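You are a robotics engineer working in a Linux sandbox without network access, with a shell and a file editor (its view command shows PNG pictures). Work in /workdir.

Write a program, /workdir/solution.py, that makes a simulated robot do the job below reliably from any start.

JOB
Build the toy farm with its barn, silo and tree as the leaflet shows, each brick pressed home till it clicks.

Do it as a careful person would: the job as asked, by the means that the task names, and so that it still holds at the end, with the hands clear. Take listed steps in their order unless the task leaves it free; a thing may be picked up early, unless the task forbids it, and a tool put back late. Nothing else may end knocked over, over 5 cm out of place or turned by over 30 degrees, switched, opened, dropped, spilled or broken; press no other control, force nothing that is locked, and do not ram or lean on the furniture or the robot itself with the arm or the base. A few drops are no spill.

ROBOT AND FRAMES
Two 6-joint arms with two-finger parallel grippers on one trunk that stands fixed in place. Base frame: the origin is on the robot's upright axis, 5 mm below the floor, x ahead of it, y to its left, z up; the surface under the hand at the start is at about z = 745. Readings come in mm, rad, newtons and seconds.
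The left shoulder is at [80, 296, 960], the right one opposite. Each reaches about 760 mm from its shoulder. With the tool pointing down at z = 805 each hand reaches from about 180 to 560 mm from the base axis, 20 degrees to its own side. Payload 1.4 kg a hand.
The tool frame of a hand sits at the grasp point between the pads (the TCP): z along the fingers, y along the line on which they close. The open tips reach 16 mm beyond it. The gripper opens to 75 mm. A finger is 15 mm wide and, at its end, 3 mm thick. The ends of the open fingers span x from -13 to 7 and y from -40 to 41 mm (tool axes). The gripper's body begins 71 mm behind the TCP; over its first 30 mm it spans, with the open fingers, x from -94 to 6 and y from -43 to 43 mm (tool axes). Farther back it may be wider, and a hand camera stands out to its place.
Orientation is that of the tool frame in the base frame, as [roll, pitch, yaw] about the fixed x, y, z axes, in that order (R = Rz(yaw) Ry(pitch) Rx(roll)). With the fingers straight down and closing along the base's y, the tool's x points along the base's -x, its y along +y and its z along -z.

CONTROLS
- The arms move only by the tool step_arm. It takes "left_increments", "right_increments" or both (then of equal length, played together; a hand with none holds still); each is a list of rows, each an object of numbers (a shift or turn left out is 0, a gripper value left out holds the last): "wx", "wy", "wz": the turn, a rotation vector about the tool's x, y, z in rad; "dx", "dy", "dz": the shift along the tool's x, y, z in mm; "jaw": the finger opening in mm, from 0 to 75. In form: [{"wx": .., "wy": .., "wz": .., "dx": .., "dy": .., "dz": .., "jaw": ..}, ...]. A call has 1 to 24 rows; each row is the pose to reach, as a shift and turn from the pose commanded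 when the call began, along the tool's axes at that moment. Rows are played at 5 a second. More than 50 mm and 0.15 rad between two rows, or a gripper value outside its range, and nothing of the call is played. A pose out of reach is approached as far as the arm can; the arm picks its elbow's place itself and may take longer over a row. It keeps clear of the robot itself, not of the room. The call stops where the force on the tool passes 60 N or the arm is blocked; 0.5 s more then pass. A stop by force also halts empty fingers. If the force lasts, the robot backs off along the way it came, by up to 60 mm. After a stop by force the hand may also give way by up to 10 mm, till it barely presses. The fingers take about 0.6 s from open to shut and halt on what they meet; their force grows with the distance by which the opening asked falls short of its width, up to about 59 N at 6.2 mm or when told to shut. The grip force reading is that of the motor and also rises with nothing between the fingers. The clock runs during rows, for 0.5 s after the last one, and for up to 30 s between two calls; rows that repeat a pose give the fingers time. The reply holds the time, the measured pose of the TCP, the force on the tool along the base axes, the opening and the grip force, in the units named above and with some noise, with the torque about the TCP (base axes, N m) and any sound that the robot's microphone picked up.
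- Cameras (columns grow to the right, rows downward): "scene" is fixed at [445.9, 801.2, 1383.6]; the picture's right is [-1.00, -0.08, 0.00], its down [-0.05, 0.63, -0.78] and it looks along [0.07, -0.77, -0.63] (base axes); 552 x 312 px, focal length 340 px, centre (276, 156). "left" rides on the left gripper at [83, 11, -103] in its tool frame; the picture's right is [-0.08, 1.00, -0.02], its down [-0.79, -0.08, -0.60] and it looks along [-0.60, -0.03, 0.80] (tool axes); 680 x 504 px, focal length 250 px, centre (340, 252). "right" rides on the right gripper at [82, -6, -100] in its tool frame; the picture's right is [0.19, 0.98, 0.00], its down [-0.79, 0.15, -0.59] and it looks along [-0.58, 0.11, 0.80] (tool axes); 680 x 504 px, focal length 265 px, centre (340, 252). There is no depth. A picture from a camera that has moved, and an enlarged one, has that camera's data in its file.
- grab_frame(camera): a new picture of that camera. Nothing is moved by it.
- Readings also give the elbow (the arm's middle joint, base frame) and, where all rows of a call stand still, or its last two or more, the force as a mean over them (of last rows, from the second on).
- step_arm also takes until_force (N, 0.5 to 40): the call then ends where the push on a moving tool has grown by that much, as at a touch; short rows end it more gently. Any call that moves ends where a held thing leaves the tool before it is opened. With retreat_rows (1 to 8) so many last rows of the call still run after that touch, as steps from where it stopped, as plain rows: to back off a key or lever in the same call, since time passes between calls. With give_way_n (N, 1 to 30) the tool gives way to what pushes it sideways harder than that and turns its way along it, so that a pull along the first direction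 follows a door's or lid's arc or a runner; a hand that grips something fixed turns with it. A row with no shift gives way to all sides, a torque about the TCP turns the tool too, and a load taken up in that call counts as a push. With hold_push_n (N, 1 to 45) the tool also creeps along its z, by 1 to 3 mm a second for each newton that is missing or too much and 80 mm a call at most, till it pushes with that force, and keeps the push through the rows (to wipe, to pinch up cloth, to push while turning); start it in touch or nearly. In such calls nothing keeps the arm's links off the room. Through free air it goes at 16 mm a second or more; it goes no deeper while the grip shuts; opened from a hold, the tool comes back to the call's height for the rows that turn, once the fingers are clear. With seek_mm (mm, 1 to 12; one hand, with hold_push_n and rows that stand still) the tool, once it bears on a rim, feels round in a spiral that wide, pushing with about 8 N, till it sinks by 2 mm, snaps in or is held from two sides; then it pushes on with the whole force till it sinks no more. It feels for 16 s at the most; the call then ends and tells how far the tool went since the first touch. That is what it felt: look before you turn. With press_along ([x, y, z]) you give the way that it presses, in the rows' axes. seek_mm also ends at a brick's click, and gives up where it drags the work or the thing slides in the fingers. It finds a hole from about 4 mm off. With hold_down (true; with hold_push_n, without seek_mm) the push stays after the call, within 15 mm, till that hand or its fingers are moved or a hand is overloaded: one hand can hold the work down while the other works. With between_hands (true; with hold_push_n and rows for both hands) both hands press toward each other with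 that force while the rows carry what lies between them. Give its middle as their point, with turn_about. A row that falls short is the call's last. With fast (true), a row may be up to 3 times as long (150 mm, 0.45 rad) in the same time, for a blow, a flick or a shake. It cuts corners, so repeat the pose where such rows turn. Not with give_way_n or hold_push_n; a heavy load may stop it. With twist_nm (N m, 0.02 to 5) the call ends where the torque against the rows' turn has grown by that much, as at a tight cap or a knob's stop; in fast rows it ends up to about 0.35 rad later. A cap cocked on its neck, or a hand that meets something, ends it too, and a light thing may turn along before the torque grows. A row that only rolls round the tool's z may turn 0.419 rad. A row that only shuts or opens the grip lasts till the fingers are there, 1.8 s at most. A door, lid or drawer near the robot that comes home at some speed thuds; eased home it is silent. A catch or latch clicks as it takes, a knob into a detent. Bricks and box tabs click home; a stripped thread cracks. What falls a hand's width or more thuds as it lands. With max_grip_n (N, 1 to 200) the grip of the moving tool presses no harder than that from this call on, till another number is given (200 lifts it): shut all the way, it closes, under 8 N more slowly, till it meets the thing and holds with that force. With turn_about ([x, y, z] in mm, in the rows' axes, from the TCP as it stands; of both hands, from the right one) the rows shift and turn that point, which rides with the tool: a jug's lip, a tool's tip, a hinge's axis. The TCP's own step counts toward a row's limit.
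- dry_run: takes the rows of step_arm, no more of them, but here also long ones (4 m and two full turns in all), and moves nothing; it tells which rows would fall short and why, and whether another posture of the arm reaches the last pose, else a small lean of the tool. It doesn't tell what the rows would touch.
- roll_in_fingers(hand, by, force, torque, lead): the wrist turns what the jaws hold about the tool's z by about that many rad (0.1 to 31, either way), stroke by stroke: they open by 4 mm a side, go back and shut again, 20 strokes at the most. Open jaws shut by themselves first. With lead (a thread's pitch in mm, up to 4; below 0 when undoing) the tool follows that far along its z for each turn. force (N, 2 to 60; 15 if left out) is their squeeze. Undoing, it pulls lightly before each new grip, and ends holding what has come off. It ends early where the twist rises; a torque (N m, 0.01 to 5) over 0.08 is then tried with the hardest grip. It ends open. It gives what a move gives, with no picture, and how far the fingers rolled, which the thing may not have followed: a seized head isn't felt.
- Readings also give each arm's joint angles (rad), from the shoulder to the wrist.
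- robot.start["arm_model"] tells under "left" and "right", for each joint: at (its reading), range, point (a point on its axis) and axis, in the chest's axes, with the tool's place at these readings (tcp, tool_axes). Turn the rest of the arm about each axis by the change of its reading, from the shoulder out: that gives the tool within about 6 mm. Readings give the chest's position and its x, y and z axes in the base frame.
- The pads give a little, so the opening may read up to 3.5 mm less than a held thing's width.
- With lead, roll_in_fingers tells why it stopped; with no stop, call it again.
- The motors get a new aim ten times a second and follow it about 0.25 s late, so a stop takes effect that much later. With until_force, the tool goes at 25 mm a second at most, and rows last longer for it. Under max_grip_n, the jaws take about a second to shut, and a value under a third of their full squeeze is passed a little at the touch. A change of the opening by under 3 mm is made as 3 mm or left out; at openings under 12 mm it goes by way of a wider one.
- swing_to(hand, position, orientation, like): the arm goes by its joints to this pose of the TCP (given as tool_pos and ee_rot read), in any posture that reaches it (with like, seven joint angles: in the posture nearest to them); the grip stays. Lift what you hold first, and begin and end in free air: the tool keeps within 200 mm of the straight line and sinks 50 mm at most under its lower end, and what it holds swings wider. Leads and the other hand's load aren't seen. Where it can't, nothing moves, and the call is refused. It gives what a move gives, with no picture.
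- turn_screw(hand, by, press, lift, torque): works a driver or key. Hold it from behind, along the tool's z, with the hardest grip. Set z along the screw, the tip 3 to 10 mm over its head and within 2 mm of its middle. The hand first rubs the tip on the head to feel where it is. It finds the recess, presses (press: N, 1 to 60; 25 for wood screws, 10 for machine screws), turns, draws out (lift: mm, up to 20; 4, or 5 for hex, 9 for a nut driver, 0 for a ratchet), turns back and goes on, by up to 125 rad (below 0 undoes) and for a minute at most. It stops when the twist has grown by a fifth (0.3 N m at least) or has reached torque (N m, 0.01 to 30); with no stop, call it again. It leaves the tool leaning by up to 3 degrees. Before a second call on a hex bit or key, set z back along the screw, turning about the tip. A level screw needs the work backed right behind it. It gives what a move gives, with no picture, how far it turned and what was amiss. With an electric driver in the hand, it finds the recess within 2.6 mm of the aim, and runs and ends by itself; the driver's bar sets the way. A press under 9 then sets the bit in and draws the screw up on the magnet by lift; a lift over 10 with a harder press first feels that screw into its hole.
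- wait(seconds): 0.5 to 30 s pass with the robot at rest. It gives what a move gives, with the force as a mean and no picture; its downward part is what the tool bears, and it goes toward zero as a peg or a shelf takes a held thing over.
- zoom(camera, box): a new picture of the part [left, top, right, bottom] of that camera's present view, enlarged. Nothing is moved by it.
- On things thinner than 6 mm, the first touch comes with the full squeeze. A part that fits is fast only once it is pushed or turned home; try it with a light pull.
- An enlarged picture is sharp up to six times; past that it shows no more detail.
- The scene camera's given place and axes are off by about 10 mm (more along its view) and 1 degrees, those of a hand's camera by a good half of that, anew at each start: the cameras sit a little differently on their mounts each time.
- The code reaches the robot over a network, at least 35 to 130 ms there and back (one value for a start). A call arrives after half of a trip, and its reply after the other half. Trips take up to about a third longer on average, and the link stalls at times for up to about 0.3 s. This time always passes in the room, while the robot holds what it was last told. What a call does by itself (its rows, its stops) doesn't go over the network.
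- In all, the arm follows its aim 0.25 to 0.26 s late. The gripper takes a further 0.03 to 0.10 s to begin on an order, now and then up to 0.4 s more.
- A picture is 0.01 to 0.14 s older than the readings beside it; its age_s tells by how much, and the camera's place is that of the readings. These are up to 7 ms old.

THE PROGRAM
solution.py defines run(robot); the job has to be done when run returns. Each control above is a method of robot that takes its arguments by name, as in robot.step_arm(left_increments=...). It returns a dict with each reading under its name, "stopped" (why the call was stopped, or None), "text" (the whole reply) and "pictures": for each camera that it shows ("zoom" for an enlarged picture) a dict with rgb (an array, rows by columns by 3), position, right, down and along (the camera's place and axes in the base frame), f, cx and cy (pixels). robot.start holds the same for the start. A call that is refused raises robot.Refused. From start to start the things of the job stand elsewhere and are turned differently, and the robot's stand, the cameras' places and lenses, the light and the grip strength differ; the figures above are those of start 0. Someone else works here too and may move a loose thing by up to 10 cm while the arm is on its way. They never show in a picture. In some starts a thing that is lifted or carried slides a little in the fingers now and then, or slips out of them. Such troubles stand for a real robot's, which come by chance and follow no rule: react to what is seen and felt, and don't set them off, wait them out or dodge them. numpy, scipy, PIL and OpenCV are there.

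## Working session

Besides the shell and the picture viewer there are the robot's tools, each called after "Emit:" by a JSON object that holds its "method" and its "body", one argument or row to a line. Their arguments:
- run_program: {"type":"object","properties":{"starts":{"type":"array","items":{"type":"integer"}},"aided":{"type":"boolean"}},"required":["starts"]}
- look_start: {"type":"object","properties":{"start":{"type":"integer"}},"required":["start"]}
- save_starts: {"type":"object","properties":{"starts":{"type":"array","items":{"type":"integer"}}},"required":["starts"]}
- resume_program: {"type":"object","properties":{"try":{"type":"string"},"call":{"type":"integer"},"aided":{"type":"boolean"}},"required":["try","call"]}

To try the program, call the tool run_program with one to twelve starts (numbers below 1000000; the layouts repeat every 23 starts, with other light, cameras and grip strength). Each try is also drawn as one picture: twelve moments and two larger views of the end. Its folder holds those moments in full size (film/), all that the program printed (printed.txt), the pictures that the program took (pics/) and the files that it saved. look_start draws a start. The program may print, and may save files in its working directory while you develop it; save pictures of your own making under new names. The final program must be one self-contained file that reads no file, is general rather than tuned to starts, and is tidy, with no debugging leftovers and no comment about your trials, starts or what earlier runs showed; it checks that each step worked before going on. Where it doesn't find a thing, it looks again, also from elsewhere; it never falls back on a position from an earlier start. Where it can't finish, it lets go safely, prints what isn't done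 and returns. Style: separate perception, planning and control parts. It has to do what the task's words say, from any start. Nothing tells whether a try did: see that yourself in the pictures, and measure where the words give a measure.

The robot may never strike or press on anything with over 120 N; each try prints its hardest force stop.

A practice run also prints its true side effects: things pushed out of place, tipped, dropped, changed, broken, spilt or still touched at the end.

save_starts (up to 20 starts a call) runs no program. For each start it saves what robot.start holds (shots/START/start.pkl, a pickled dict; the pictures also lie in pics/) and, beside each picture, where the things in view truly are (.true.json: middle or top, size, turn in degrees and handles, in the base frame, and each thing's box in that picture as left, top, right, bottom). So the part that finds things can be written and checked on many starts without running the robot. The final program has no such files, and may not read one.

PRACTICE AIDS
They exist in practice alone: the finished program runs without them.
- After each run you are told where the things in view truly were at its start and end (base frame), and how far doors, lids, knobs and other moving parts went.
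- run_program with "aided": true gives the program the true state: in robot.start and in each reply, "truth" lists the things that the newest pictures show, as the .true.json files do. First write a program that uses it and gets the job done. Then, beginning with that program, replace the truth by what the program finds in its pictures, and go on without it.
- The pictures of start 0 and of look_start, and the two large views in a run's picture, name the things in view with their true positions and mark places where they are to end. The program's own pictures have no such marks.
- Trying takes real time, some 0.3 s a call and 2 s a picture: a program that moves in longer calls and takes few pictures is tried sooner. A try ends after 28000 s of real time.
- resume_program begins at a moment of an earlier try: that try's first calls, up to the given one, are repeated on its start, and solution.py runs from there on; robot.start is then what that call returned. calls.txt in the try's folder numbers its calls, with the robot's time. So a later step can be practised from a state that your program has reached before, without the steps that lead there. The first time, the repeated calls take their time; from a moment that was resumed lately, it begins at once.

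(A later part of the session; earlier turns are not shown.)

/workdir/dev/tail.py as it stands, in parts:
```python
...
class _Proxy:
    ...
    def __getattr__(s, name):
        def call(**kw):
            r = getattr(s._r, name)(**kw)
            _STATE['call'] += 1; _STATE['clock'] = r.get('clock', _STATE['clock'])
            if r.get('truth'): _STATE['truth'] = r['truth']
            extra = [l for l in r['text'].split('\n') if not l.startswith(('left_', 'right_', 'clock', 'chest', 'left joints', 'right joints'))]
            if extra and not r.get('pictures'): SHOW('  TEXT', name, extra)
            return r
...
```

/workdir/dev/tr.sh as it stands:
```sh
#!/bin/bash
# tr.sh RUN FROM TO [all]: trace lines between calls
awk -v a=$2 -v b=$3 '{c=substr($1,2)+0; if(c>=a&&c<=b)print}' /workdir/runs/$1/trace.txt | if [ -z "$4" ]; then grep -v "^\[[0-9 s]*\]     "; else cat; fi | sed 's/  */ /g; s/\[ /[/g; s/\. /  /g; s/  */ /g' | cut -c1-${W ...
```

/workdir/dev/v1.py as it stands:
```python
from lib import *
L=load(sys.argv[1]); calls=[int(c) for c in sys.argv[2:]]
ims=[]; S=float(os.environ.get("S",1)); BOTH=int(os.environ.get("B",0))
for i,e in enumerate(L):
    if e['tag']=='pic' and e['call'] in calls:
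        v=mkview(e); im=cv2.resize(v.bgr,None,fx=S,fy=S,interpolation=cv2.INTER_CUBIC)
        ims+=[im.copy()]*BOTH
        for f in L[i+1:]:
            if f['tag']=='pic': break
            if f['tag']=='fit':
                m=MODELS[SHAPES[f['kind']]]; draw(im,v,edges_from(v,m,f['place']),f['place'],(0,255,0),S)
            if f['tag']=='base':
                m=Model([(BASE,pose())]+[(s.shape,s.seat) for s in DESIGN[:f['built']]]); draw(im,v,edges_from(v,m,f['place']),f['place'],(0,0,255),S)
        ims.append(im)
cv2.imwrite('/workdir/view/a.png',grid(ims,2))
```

```bash
cd /workdir && dev/tr.sh 019_start47 306 330 | cut -c1-190; echo; grep -A1 -B2 "slid in" runs/019_start{47,49,51}/trace.txt -h | grep -v "settle\|line up" | cut -c1-150; grep -h "real" runs/01[89]*/trace.txt
```

```text
[307 402s] in hand 0.92 0.98 [0 0 0 -0 0 -0.]
[307 402s] touch white plate [-0.17, 0.03, 3.55, -0.05, -0.27, -0.09] [2 -1.6 11.2] 0.0
[312 406s] in hand 0.93 0.96 [-0 -0 0 0 0 0.]
[312 406s] pressed so far [-0.15, 0.0, 2.81, 0.16, -0.24, -0.06] [1.1 -0.7 27.2]
[313 408s] TEXT step_arm ['heard: click', 'stops so far: 1', 'stopped in row 2 (left hand): the arm was blocked; the commanded pose is now the measured one']
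[314 408s] TEXT swing_to ['stops so far: 1']
[314 408s] SETBACK the left arm did not get there: stopped in row 2 (left hand): the arm was blocked; the commanded pose is now the measured one
[315 410s] TEXT step_arm ['stops so far: 1']
[316 411s] TEXT step_arm ['stops so far: 1']
[317 412s] TEXT step_arm ['stops so far: 1']
[318 414s] TEXT step_arm ['stops so far: 1']
[319 415s] TEXT step_arm ['stops so far: 1']
[319 415s] PICK grey slope right [501.2 -251.6 752 ] tilt 8.0 width 47.5
[320 420s] TEXT step_arm ['stops so far: 1']
[321 424s] TEXT step_arm ['stops so far: 1']
[322 424s] close look 0.9 0.94 [0 -0 -0 -0 0 -0.] z -0.56
[322 424s] approach True [-0.2 0.3 0.7] 0.01
[323 425s] TEXT step_arm ['stops so far: 1']
[324 426s] TEXT step_arm ['stops so far: 1']
[325 426s] close look 0.83 0.73 [0.3 2.3 -0.2 -0 -0.1 0.1] z -0.78
[326 427s] TEXT step_arm ['stops so far: 1']
[327 428s] TEXT step_arm ['stops so far: 1']
[328 429s] TEXT step_arm ['stops so far: 1']
[329 429s] TEXT step_arm ['stops so far: 1']
[330 430s] TEXT step_arm ['stops so far: 1']

[359 458s]   TEXT step_arm ['stops so far: 1']
[360 458s]   slid in hand 0.5 0.52 [-1.5  0.1 -0.7  0.1  3.5 -0. ]
[360 458s]   in hand 0.55 0.36 [ 1.4  0.1 -0.   0.   3.5 -0. ]
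--
[474 602s] PUT grey slope [375.   -6.6 743.7]
[475 605s]   TEXT step_arm ['stops so far: 1']
[476 605s]   slid in hand 0.22 0.73 [ 4.4  0.5  9.7  0.2 -0.4 -0. ]
[476 605s]   in hand 0.95 0.51 [-4.5  0.1 -3.2 -0.  -0.4  0. ]
--
[316 412s]   slid in hand 0.55 0.58 [-0.4  0.1  0.4  0.4  2.4 -0.1]
[316 412s]   in hand 0.63 0.45 [-0.1 -0.  -0.3  0.  -2.4 -0. ]
--
[318 414s]   slid in hand 0.52 0.55 [ 0.3  0.1 -0.2  0.2 -1.8  0. ]
[318 414s]   in hand 0.72 0.36 [ 0.  -0.   0.4  0.   1.8 -0. ]
--
[92 153s]   gripped 46.8 [ 2.8  3.6  5.3  0.1 -0.1  0. ]
[93 154s] PLACE red brick of step 2 right [0. 0. 0.]
[95 158s]   slid in hand 0.19 0.76 [ 0.9  3.5  3.6 -0.3  0.1  0. ]
[95 158s]   in hand 0.88 0.64 [-3.   0.  -5.4  0.   0.1 -0. ]
[1326 1445s] real 2039.05 cpu 89.98
[324 466s] real 549.42 cpu 97.6
[881 1014s] real 1299.95 cpu 65.05
[1158 1241s] real 1883.65 cpu 58.85
[1037 1225s] real 1583.53 cpu 88.16
[751 952s] real 1255.35 cpu 80.77
[840 1194s] real 1379.06 cpu 97.0
[208 367s] real 388.88 cpu 43.21
```

```bash
cd /workdir && sed -i "s/'left joints', 'right joints'/'left joints', 'right joints', 'stops so'/" dev/tail.py; dev/tr.sh 019_start51 84 96 | cut -c1-150;  dev/tr.sh 019_start47 466 476 | grep -v TEXT | cut -c1-150; cd dev; S=0.7 python v1.py 019_start51 90 95 && mv ../view/a.png /tmp/a1.png; S=0.7 python v1.py 019_start47 360 476 && mv ../view/a.png /tmp/a2.png;  S=0.7 python v1.py 019_start49 316 318; python -c "
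import cv2,numpy as np
cv2.imwrite('/workdir/view/a.png',np.vstack([cv2.imread(f) for f in('/tmp/a1.png','/tmp/a2.png','/workdir/view/a.png')]))"
```

```text
[86 143s] sighting 0.25 [0 0 0.2 0.1 0 -0 ]
[86 143s] base left [1.1 -1.5 -1.4 -0.1 0 0.1]
[86 143s] base shift [0 0 0] worst 0.45 unmoved [0.5]
[86 143s] PICK red brick right [535.6 -505.7 755.2] tilt 16.0 width 47.5
[88 149s] close look 0.97 0.71 [0 0 -0 -0 0 -0.] z -0.19
[88 149s] approach True [0.1 2.8 1.9] 0.03
[91 152s] close look 0.9 0.67 [0.6 -0.1 0.7 -0 -0.1 -0.1] z 0.65
[92 153s] gripped 46.8 [2.8 3.6 5.3 0.1 -0.1 0 ]
[93 154s] PLACE red brick of step 2 right [0 0 0.]
[95 158s] slid in hand 0.19 0.76 [0.9 3.5 3.6 -0.3 0.1 0 ]
[95 158s] in hand 0.88 0.64 [-3 0 -5.4 0 0.1 -0 ]
[95 158s] sighting 4.46 [0.6 0.1 1.4 0.1 -0.2 0.1]
[95 158s] hover [6 -0.1 30.8 0.1 -0.7 0.5]
[467 596s] close look 0.94 0.72 [0 -0 -0 0 -0 0.] z -0.27
[467 596s] approach True [-1.1 0.1 0.3] -0.1
[470 598s] close look 0.89 0.81 [-0.5 0.4 0.1 -0 -0.1 0.1] z -0.12
[473 601s] gripped 46.6 [4.7 0.6 3.6 -0.1 0.2 0.1]
[474 602s] PUT grey slope [375 -6.6 743.7]
[476 605s] slid in hand 0.22 0.73 [4.4 0.5 9.7 0.2 -0.4 -0 ]
[476 605s] in hand 0.95 0.51 [-4.5 0.1 -3.2 -0 -0.4 0 ]
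```

View /workdir/view/a.png

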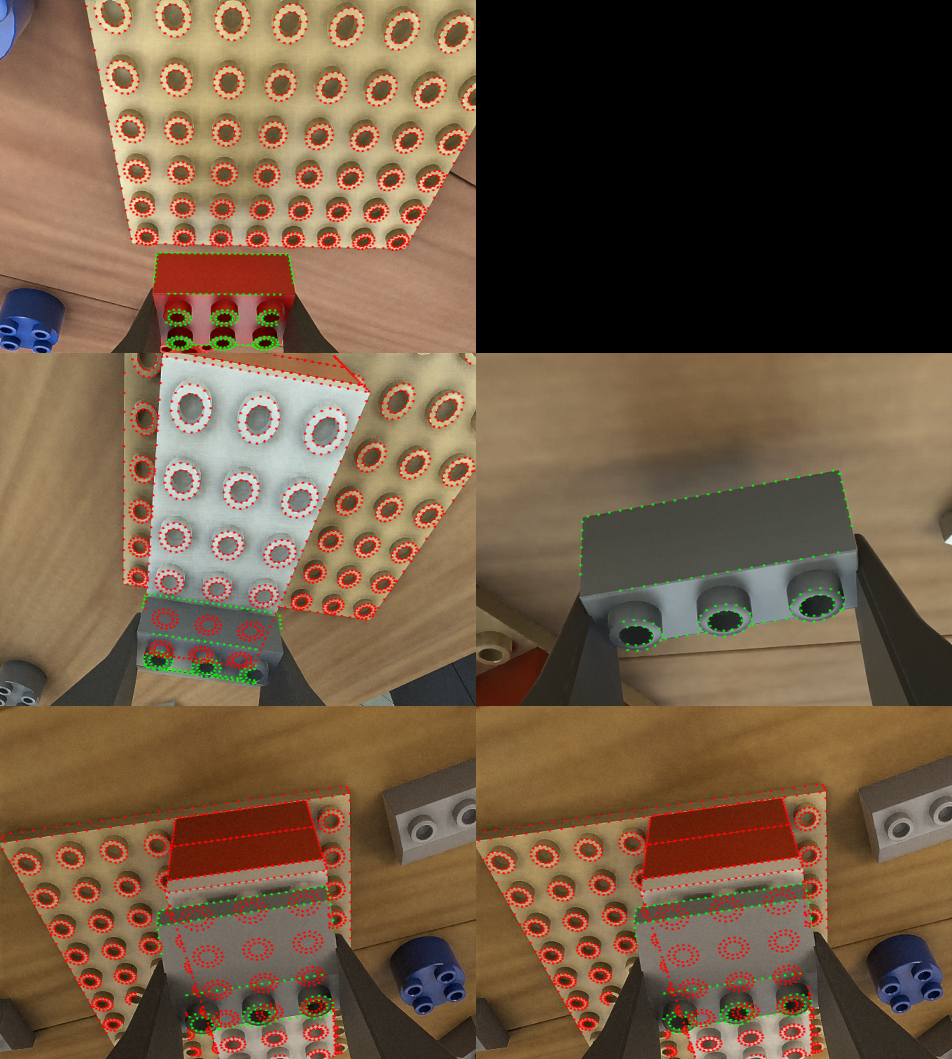

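```bash
cd /workdir && wc -l src/*.py && cat src/60_planning.py
```

```text
   102 src/10_geometry.py
   178 src/20_pieces.py
   123 src/25_robot.py
   188 src/30_vision.py
   257 src/35_find.py
   130 src/40_calibration.py
   202 src/45_scene.py
   266 src/50_control.py
   327 src/60_planning.py
   489 src/70_job.py
  2262 total
# ======================================================================================
# Planning
# ======================================================================================

LEAST_SPARE = 8.0
SHELF_FRONT = 150.0
GRASP_TILTS = np.array([8, 0, 16, -10, 24, 32, 39]) * DEG
STEEPEST_PRESS = 25 * DEG
HOVER = 42.0
SEAT_HOVER = 30.0
FINGER_ROOM = 18.0
RELEASE_ROOM = 8.0
EASY_REACH = 490.0
BETWEEN_ARMS = np.array([390.0, 0.0])
DRAG_HOVER = 25.0
STUD_GRIP = 3 * PITCH + 2 * STUD_RADIUS


@dataclass(eq=False)
class Grasp:
    """The grip frame in a piece's frame, and the piece's width between the fingers."""
    grip: np.ndarray
    width: float
    tilt: float
    cost: float

    def opening(self, room):
        return min(self.width + room, FULLY_OPEN)

    def fits(self, opening):
        return -3.5 < opening - self.width < 1.5

    @property
    def hover(self):
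        """From how high above the grasp the camera sees the piece steeply enough."""
        return HOVER + max(0.0, self.tilt / DEG - 20) * 1.5


def grasps_of(shape):
    """All the ways to take an upright piece by two of its sides."""
    grasps = []
    turn = {"round": 15, "slope": 180}.get(shape.form, 90)
    depths = [(11.0, 0.0), (8.0, 1.0)] if shape.height > PLATE_HEIGHT else [(4.6, 0.0)]
    for heading, tilt, (depth, cost) in itertools.product(np.arange(0, 360, turn) * DEG, GRASP_TILTS, depths):
        width = 2 * shape.half[int(abs(np.cos(heading)) > 0.7)]
        if width > FULLY_OPEN - 10 or (shape is ROUND and cost):
            continue
        along = (depth / 2) * np.tan(tilt) * (tilt > 0) - depth / 6
        tip = direction(heading) * along + UP * (shape.height - depth + FINGER_FRONT * abs(np.sin(tilt)))
        tip[0] -= 2.0 * (shape is SLOPE)
        cost += ((tilt - GRASP_TILTS[0]) / (14 * DEG)) ** 2 + 1.5 * (width > 50)
        grasps.append(Grasp(hand_pose(tip, heading, tilt), width, tilt, cost))
    return grasps


GRASPS = {shape: grasps_of(shape) for shape in set(SHAPES.values())}


def reach_cost(arm, grips, table, lift=0.0):
    """How awkward grip frames are for an arm, also when lifted; infinite where it can't or shouldn't go."""
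    cost = 0.0
    for frames in (grips, raised(grips, lift))[:1 + bool(np.any(lift))]:
        angles, spare = arm.calibration.reach(frames)
        shelf = (frames @ arm.mount)[..., 0, 3] < SHELF_FRONT
        cost = np.maximum(cost, np.where((spare < LEAST_SPARE) | shelf, np.inf, (20 / spare.clip(1)) ** 2))
    return cost + 0.15 * angles[..., 5] ** 2


def hand_clearance(scene, arm, grips, opening, load=None, ignore=()):
    """The room that the hand, with the outline of its load, has in the tightest of some grip frames."""
    points = hand_points(opening, arm.mount)
    points = points if load is None else np.vstack([points, load])
    margins = np.tile(0.7 + 0.04 * norm(points[:, [0, 2]]), len(grips))
    points = np.vstack([apply(grip, points) for grip in grips])
    if (points[:, 2] - 2 * margins).min() < scene.table - 5:
        return -1.0
    return scene.clearance(points, margins, ignore)


def crowding_cost(scene, arm, grip, openings, ignore=()):
    """How tight it is for the hand to come straight down to a grip frame; infinite if it would touch."""
    grips = [raised(grip, height) for height in (0, 6, 14, 28)]
    room = min(hand_clearance(scene, arm, grips, opening, ignore=ignore) for opening in openings)
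    return 4 / (room + 1) if room > 0 else np.inf


def route(scene, arm, goal, opening):
    """Joint angles that take the hand to a grip frame: up, across no higher than needed, and down."""
    load = arm.load and apply(arm.load.in_hand, arm.load.piece.shape.skin)
    start, end = arm.angles, arm.calibration.angles(goal)
    count = int(max(np.abs(end - start).max() / 0.1, norm(goal[:3, 3] - arm.grip[:3, 3]) / 32)) + 2
    shares = np.linspace(0, 1, count + 1)
    shares = 0.6 * shares + 0.2 * (1 - np.cos(np.pi * shares))
    across = arm.calibration.grip(start + shares[:, None] * (end - start))
    heights = across[[0, -1], 2, 3]
    for level in heights.max() + np.array([0, 12, 25, 45, 70, 100, 140]):
        across[:, 2, 3] = level
        up, down = (np.linspace(0, height - level, int(np.ceil((level - height) / 25)) + 1) for height in heights)
        grips = [raised(across[0], z) for z in up[-2::-1]] + list(across[1:]) + [raised(across[-1], z) for z in down[1:]]
        path = arm.calibration.angles(np.array(grips))
        ends = arm.calibration.angles(across)
        swept = arm.calibration.grip(np.linspace(ends[:-1], ends[1:], 3, endpoint=False).reshape(-1, 6))
        if hand_clearance(scene, arm, swept, opening, load) > min(9, norm(goal[:2, 3] - arm.grip[:2, 3]) / 10):
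            break
    return path


def vantage(scene, arm, point, height, turn=0.0, tilt=10 * DEG):
    """A grip frame from which the camera sees a point clear of the fingers, as like the one asked for as can be."""
    away = point - arm.linkage.foot
    options = sorted(itertools.product(np.arange(-90, 91, 15) * DEG, np.arange(-20, 46, 5) * DEG),
                     key=lambda option: abs(option[0] - turn) + 2 * abs(option[1] - tilt))
    for turn, tilt in options:
        heading = np.arctan2(away[1], away[0]) + turn
        grip = hand_pose(point + height * (UP - direction(heading) * np.tan(tilt + 16 * DEG)), heading, tilt)
        grip = grip @ pose(None, -arm.mount[:3, 3])
        if np.isfinite(reach_cost(arm, grip, scene.table)) and hand_clearance(scene, arm, [grip], FULLY_OPEN) > 10:
            return grip
    return None


def seats_of(step):
    """A step's seat, in each turn that leaves the piece looking the same."""
    return [step.seat @ flat_pose(0, 0, 0, yaw) for yaw in np.arange(0, 6.2, step.shape.period)]


def seatings(scene, arms, step):
    """For each arm and grasp that can press the step's piece home: the cost, and the seat in the plate's frame."""
    best = {}
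    for arm, seat in itertools.product(arms, seats_of(step)):
        for grasp in GRASPS[step.shape]:
            grip = scene.base @ seat @ grasp.grip
            cost = 2 * reach_cost(arm, grip, scene.table, SEAT_HOVER) + grasp.cost
            if grasp.tilt < STEEPEST_PRESS and cost < best.get((arm, grasp), [np.inf])[0]:
                cost += crowding_cost(scene, arm, grip, (grasp.width, grasp.opening(RELEASE_ROOM)))
                if cost < best.get((arm, grasp), [np.inf])[0]:
                    best[arm, grasp] = cost, seat
    return best


def press_points(shape):
    """Where the fingertips can press on a piece: its middle first."""
    if shape is SLOPE:
        return np.array([[-5.5, y, shape.top] for y in (0, -PITCH, PITCH)])
    length = np.eye(3)[shape.half.argmax()] * max(shape.half.max() - PITCH, PITCH / 2)
    return UP * shape.top + np.outer((0, -1, 1), length)


def plan_press(scene, arms, point):
    """An arm and a grip frame, in the plate's frame, that set the shut fingertips on a point of the farm, or None."""
    plans = []
    for arm, heading, tilt in itertools.product(arms, np.arange(4) * np.pi / 2, GRASP_TILTS):
        grip = hand_pose(point, heading, tilt) @ pose(None, -pressing_edge(tilt))
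        hover = raised(scene.base @ grip, STUD_HEIGHT)
        cost = reach_cost(arm, hover, scene.table, SEAT_HOVER) + 10 * abs(tilt)
        if np.isfinite(cost) and np.isfinite(crowding_cost(scene, arm, hover, [0])):
            plans.append((cost, (arm, grip, pressing_edge(tilt))))
    return min(plans, key=lambda plan: plan[0])[1] if plans else None


def pressing_edge(tilt):
    """The point of the fingertips that bears on a level face."""
    return np.array([FINGER_FRONT * np.sign(tilt), 0, 0])


def takings(scene, arms, piece):
    """The cost of each arm and grasp that can take a piece where it lies."""
    costs = {}
    grasps = GRASPS[piece.shape]
    grips = piece.place @ np.array([grasp.grip for grasp in grasps])
    for arm in arms:
        reaches = reach_cost(arm, grips, scene.table, np.array([[grasp.hover] for grasp in grasps]))
        for grasp, grip, cost in zip(grasps, grips, reaches):
            if np.isfinite(cost):
                cost += crowding_cost(scene, arm, grip, [grasp.opening(FINGER_ROOM)], [piece])
            if np.isfinite(cost):
                costs[arm, grasp] = cost
    return costs


def costs_of(seats):
    return {key: cost for key, (cost, _) in seats.items()}


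def plan_fetch(scene, arms, seats, pieces):
    """The best way to take one of the pieces straight to its seat: piece, arm, grasp and seat, or None."""
    plans = []
    for piece in pieces:
        for (arm, grasp), cost in takings(scene, arms, piece).items():
            if (arm, grasp) in seats:
                seat_cost, seat = seats[arm, grasp]
                plans.append((cost + seat_cost + norm(piece.middle - scene.base[:3, 3]) / 300, (piece, arm, grasp, seat)))
    return min(plans, key=lambda plan: plan[0])[1] if plans else None


def inside_by(outline, points):
    """How far points lie inside the hull of an outline, seen from above; below 0 they are outside."""
    sides = ConvexHull(outline[:, :2]).equations
    return -(points[..., :2] @ sides[:, :2].T + sides[:, 2]).max(-1)


def free_spots(scene, piece, keep_clear):
    """Places on the table where a piece can be put down, and the room around each."""
    low, high = scene.ground.min(0), scene.ground.max(0)
    spots = np.mgrid[low[0]:high[0]:18, low[1]:high[1]:18].reshape(2, -1).T
    room = -inside_by(keep_clear, spots) - 8
    for other in scene.pieces:
        if other is not piece:
            room = np.minimum(room, norm(spots - other.middle[:2]) - other.shape.radius)
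    room -= piece.shape.radius
    usable = (room > 8) & (inside_by(scene.ground, spots) > piece.shape.radius)
    return spots[usable], room[usable]


def plan_ferry(scene, piece, takes, onward, keep_clear):
    """One of the ways to take a piece, and where to put it for one of the onward ones: arm, grasp and place, or None.

    Failing that, the place is one that is easy to reach and near the middle between the arms.
    """
    takes = {key: cost + key[1].cost for key, cost in takes.items()}
    spots, room = free_spots(scene, piece, keep_clear)
    if not takes or not len(spots):
        return None
    yaws = np.arange(0, 2 * np.pi, np.pi / 6)
    places = np.array([pose(rotation(UP * yaw), np.c_[spots, np.full(len(spots), scene.table)]) for yaw in yaws])

    def costs_at_places(options):
        chosen = varied(options)
        return chosen, np.array([options[arm, grasp] + reach_cost(arm, raised(places @ grasp.grip, grasp.hover), scene.table)
                                 for arm, grasp in chosen])

    choices, put = costs_at_places(takes)
    detour = 30 + norm(spots - BETWEEN_ARMS) / 20 + 100 * (norm(spots - piece.middle[:2]) < 40)
    again = np.minimum(costs_at_places(onward)[1].min(0), detour) if onward else 0
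    total = put + again + 40 / room + norm(spots - piece.middle[:2]) / 200
    for index in np.argsort(total, axis=None)[:1500]:
        choice, *where = np.unravel_index(index, total.shape)
        (arm, grasp), place = choices[choice], places[tuple(where)]
        if np.isfinite(total.flat[index] + crowding_cost(scene, arm, place @ grasp.grip, [grasp.opening(FINGER_ROOM)], [piece])):
            SHOW('  ferry cost', total.flat[index])  #DBG
            return arm, grasp, place
    return None


def varied(options, most=24):
    """The cheapest options and an even choice of the others."""
    ranked = sorted(options, key=options.get)
    return ranked[:most // 2] + ranked[most // 2::max(1, len(ranked) * 2 // most)]


def plan_drag(scene, arms, piece):
    """A way to draw a piece nearer under the shut fingers: the arm and its first and last grip frame, or None."""
    plans = []
    for arm in arms:
        away = (piece.middle - arm.linkage.foot) * [1, 1, 0]
        bearing = np.arctan2(away[1], away[0])
        tip = apply(piece.place, UP * piece.shape.top - [6 * (piece.shape is SLOPE), 0, 0]) + 4 * unit(away)
        wanted = np.clip(norm(away) - EASY_REACH, 40, 200)
        for tilt, roll in itertools.product(np.arange(20, 66, 5) * DEG, np.array([-100, -70, 70, 100]) * DEG):
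            first = hand_pose(tip + 2 * UP, bearing, tilt) @ flat_pose(0, 0, 0, roll)
            cost = reach_cost(arm, first, scene.table, DRAG_HOVER) + 3 * tilt
            if np.isfinite(cost):
                plans += [(cost + abs(swerve) * 3 + (1 - share) * 8, arm, first, direction(bearing + swerve) * -wanted * share)
                          for swerve in np.arange(-60, 61, 15) * DEG for share in (1, 0.7, 0.4)]
    for _, arm, first, shift in sorted(plans, key=lambda plan: plan[0]):
        shifts = np.linspace(0, shift, int(norm(shift) / 10) + 2)
        trail = (apply(piece.place, piece.shape.skin) + shifts[2:, None]).reshape(-1, 3)
        if inside_by(scene.ground, piece.middle + shift) > 0 and scene.clearance(trail, np.full(len(trail), 6), [piece]) > 0:
            if hand_clearance(scene, arm, shifted(first, shifts), 0, ignore=[piece]) > 0:
                return arm, first, shifted(first, shift)
    return None


def plan_base_grip(scene, arms, shift):
    """An arm and a grip frame, in the plate's frame, that hold the plate by its studs all through a shift."""
    plans = []
    for arm, heading, tilt in itertools.product(arms, np.arange(4) * np.pi / 2, GRASP_TILTS):
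        for ahead, aside in itertools.product((-2.5, -1.5, -0.5, 0.5, 1.5), (-2, -1, 0, 1, 2)):
            point = (direction(heading) * ahead + direction(heading + np.pi / 2) * aside) * PITCH
            grip = hand_pose(point + UP * (BASE.height + FINGER_FRONT * abs(np.sin(tilt))), heading, tilt)
            ends = shifted(scene.base @ grip, np.array([0 * shift, shift]))
            plans.append((reach_cost(arm, ends, scene.table, HOVER).max() + norm(point) / 20 + 3 * abs(tilt), arm, grip))
    for cost, arm, grip in sorted(plans, key=lambda plan: plan[0]):
        grips = shifted(scene.base @ grip, np.linspace(0, shift, 12))
        if np.isfinite(cost) and hand_clearance(scene, arm, grips, STUD_GRIP + 4, ignore=[BASE]) > 0:
            return arm, grip
    return None


def plan_base_shift(scene, arms):
    """The shift of the base plate, as small as will do, after which the arms reach every seat with ease."""
    shifts = np.mgrid[-240:241:12, -240:241:12, :1].reshape(3, -1).T
    corners = apply(scene.base, BASE.corners)
    shifts = shifts[inside_by(scene.ground, corners + shifts[:, None]).min(1) > -5]
    bases = shifted(scene.base, shifts)[:, None]
    cost = norm(shifts) / 120 + 1.0 * (norm(shifts) > 0)
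    worst = np.zeros(len(shifts))
    for step in scene.to_build:
        grips = np.array([seat @ grasp.grip for seat in seats_of(step)[:1] for grasp in GRASPS[step.shape]
                          if grasp.cost < 0.5 and abs(grasp.grip[1, 1]) > (0.8 if step.shape is ROUND else 0.99)])
        easiest = np.min([reach_cost(arm, raised(bases @ grips, SEAT_HOVER), scene.table).min(1) for arm in arms], 0)
        worst = np.maximum(worst, easiest.clip(0, 50))
    cost += 2 * worst
    for index in np.argsort(cost)[:200]:
        cost[index] += 0.5 * len(pieces_in_way(scene, shifts[index])) - 100
    SHOW('base shift', shifts[cost.argmin()], 'worst', worst[cost.argmin()], 'unmoved', worst[norm(shifts) == 0])  #DBG
    return shifts[cost.argmin()]


def swept_by_base(scene, shift):
    corners = apply(scene.base, BASE.corners)
    return np.vstack([corners, corners + shift])


def pieces_in_way(scene, shift):
    if not norm(shift):
        return []
    swept = swept_by_base(scene, shift)
    return [piece for piece in scene.pieces if inside_by(swept, apply(piece.place, piece.shape.skin)).max() > -12]


def away_from_neighbours(scene, step):
    """A level unit vector in the plate's frame that leads away from pieces right beside the seat, or zero."""
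    beside = [step.seat[:3, 3] - other.seat[:3, 3] for other in scene.built]
    return unit(sum((gap * [1, 0, 0] for gap in beside if abs(gap[2]) < 1 and norm(gap) < 2.2 * PITCH), np.zeros(3)))
```

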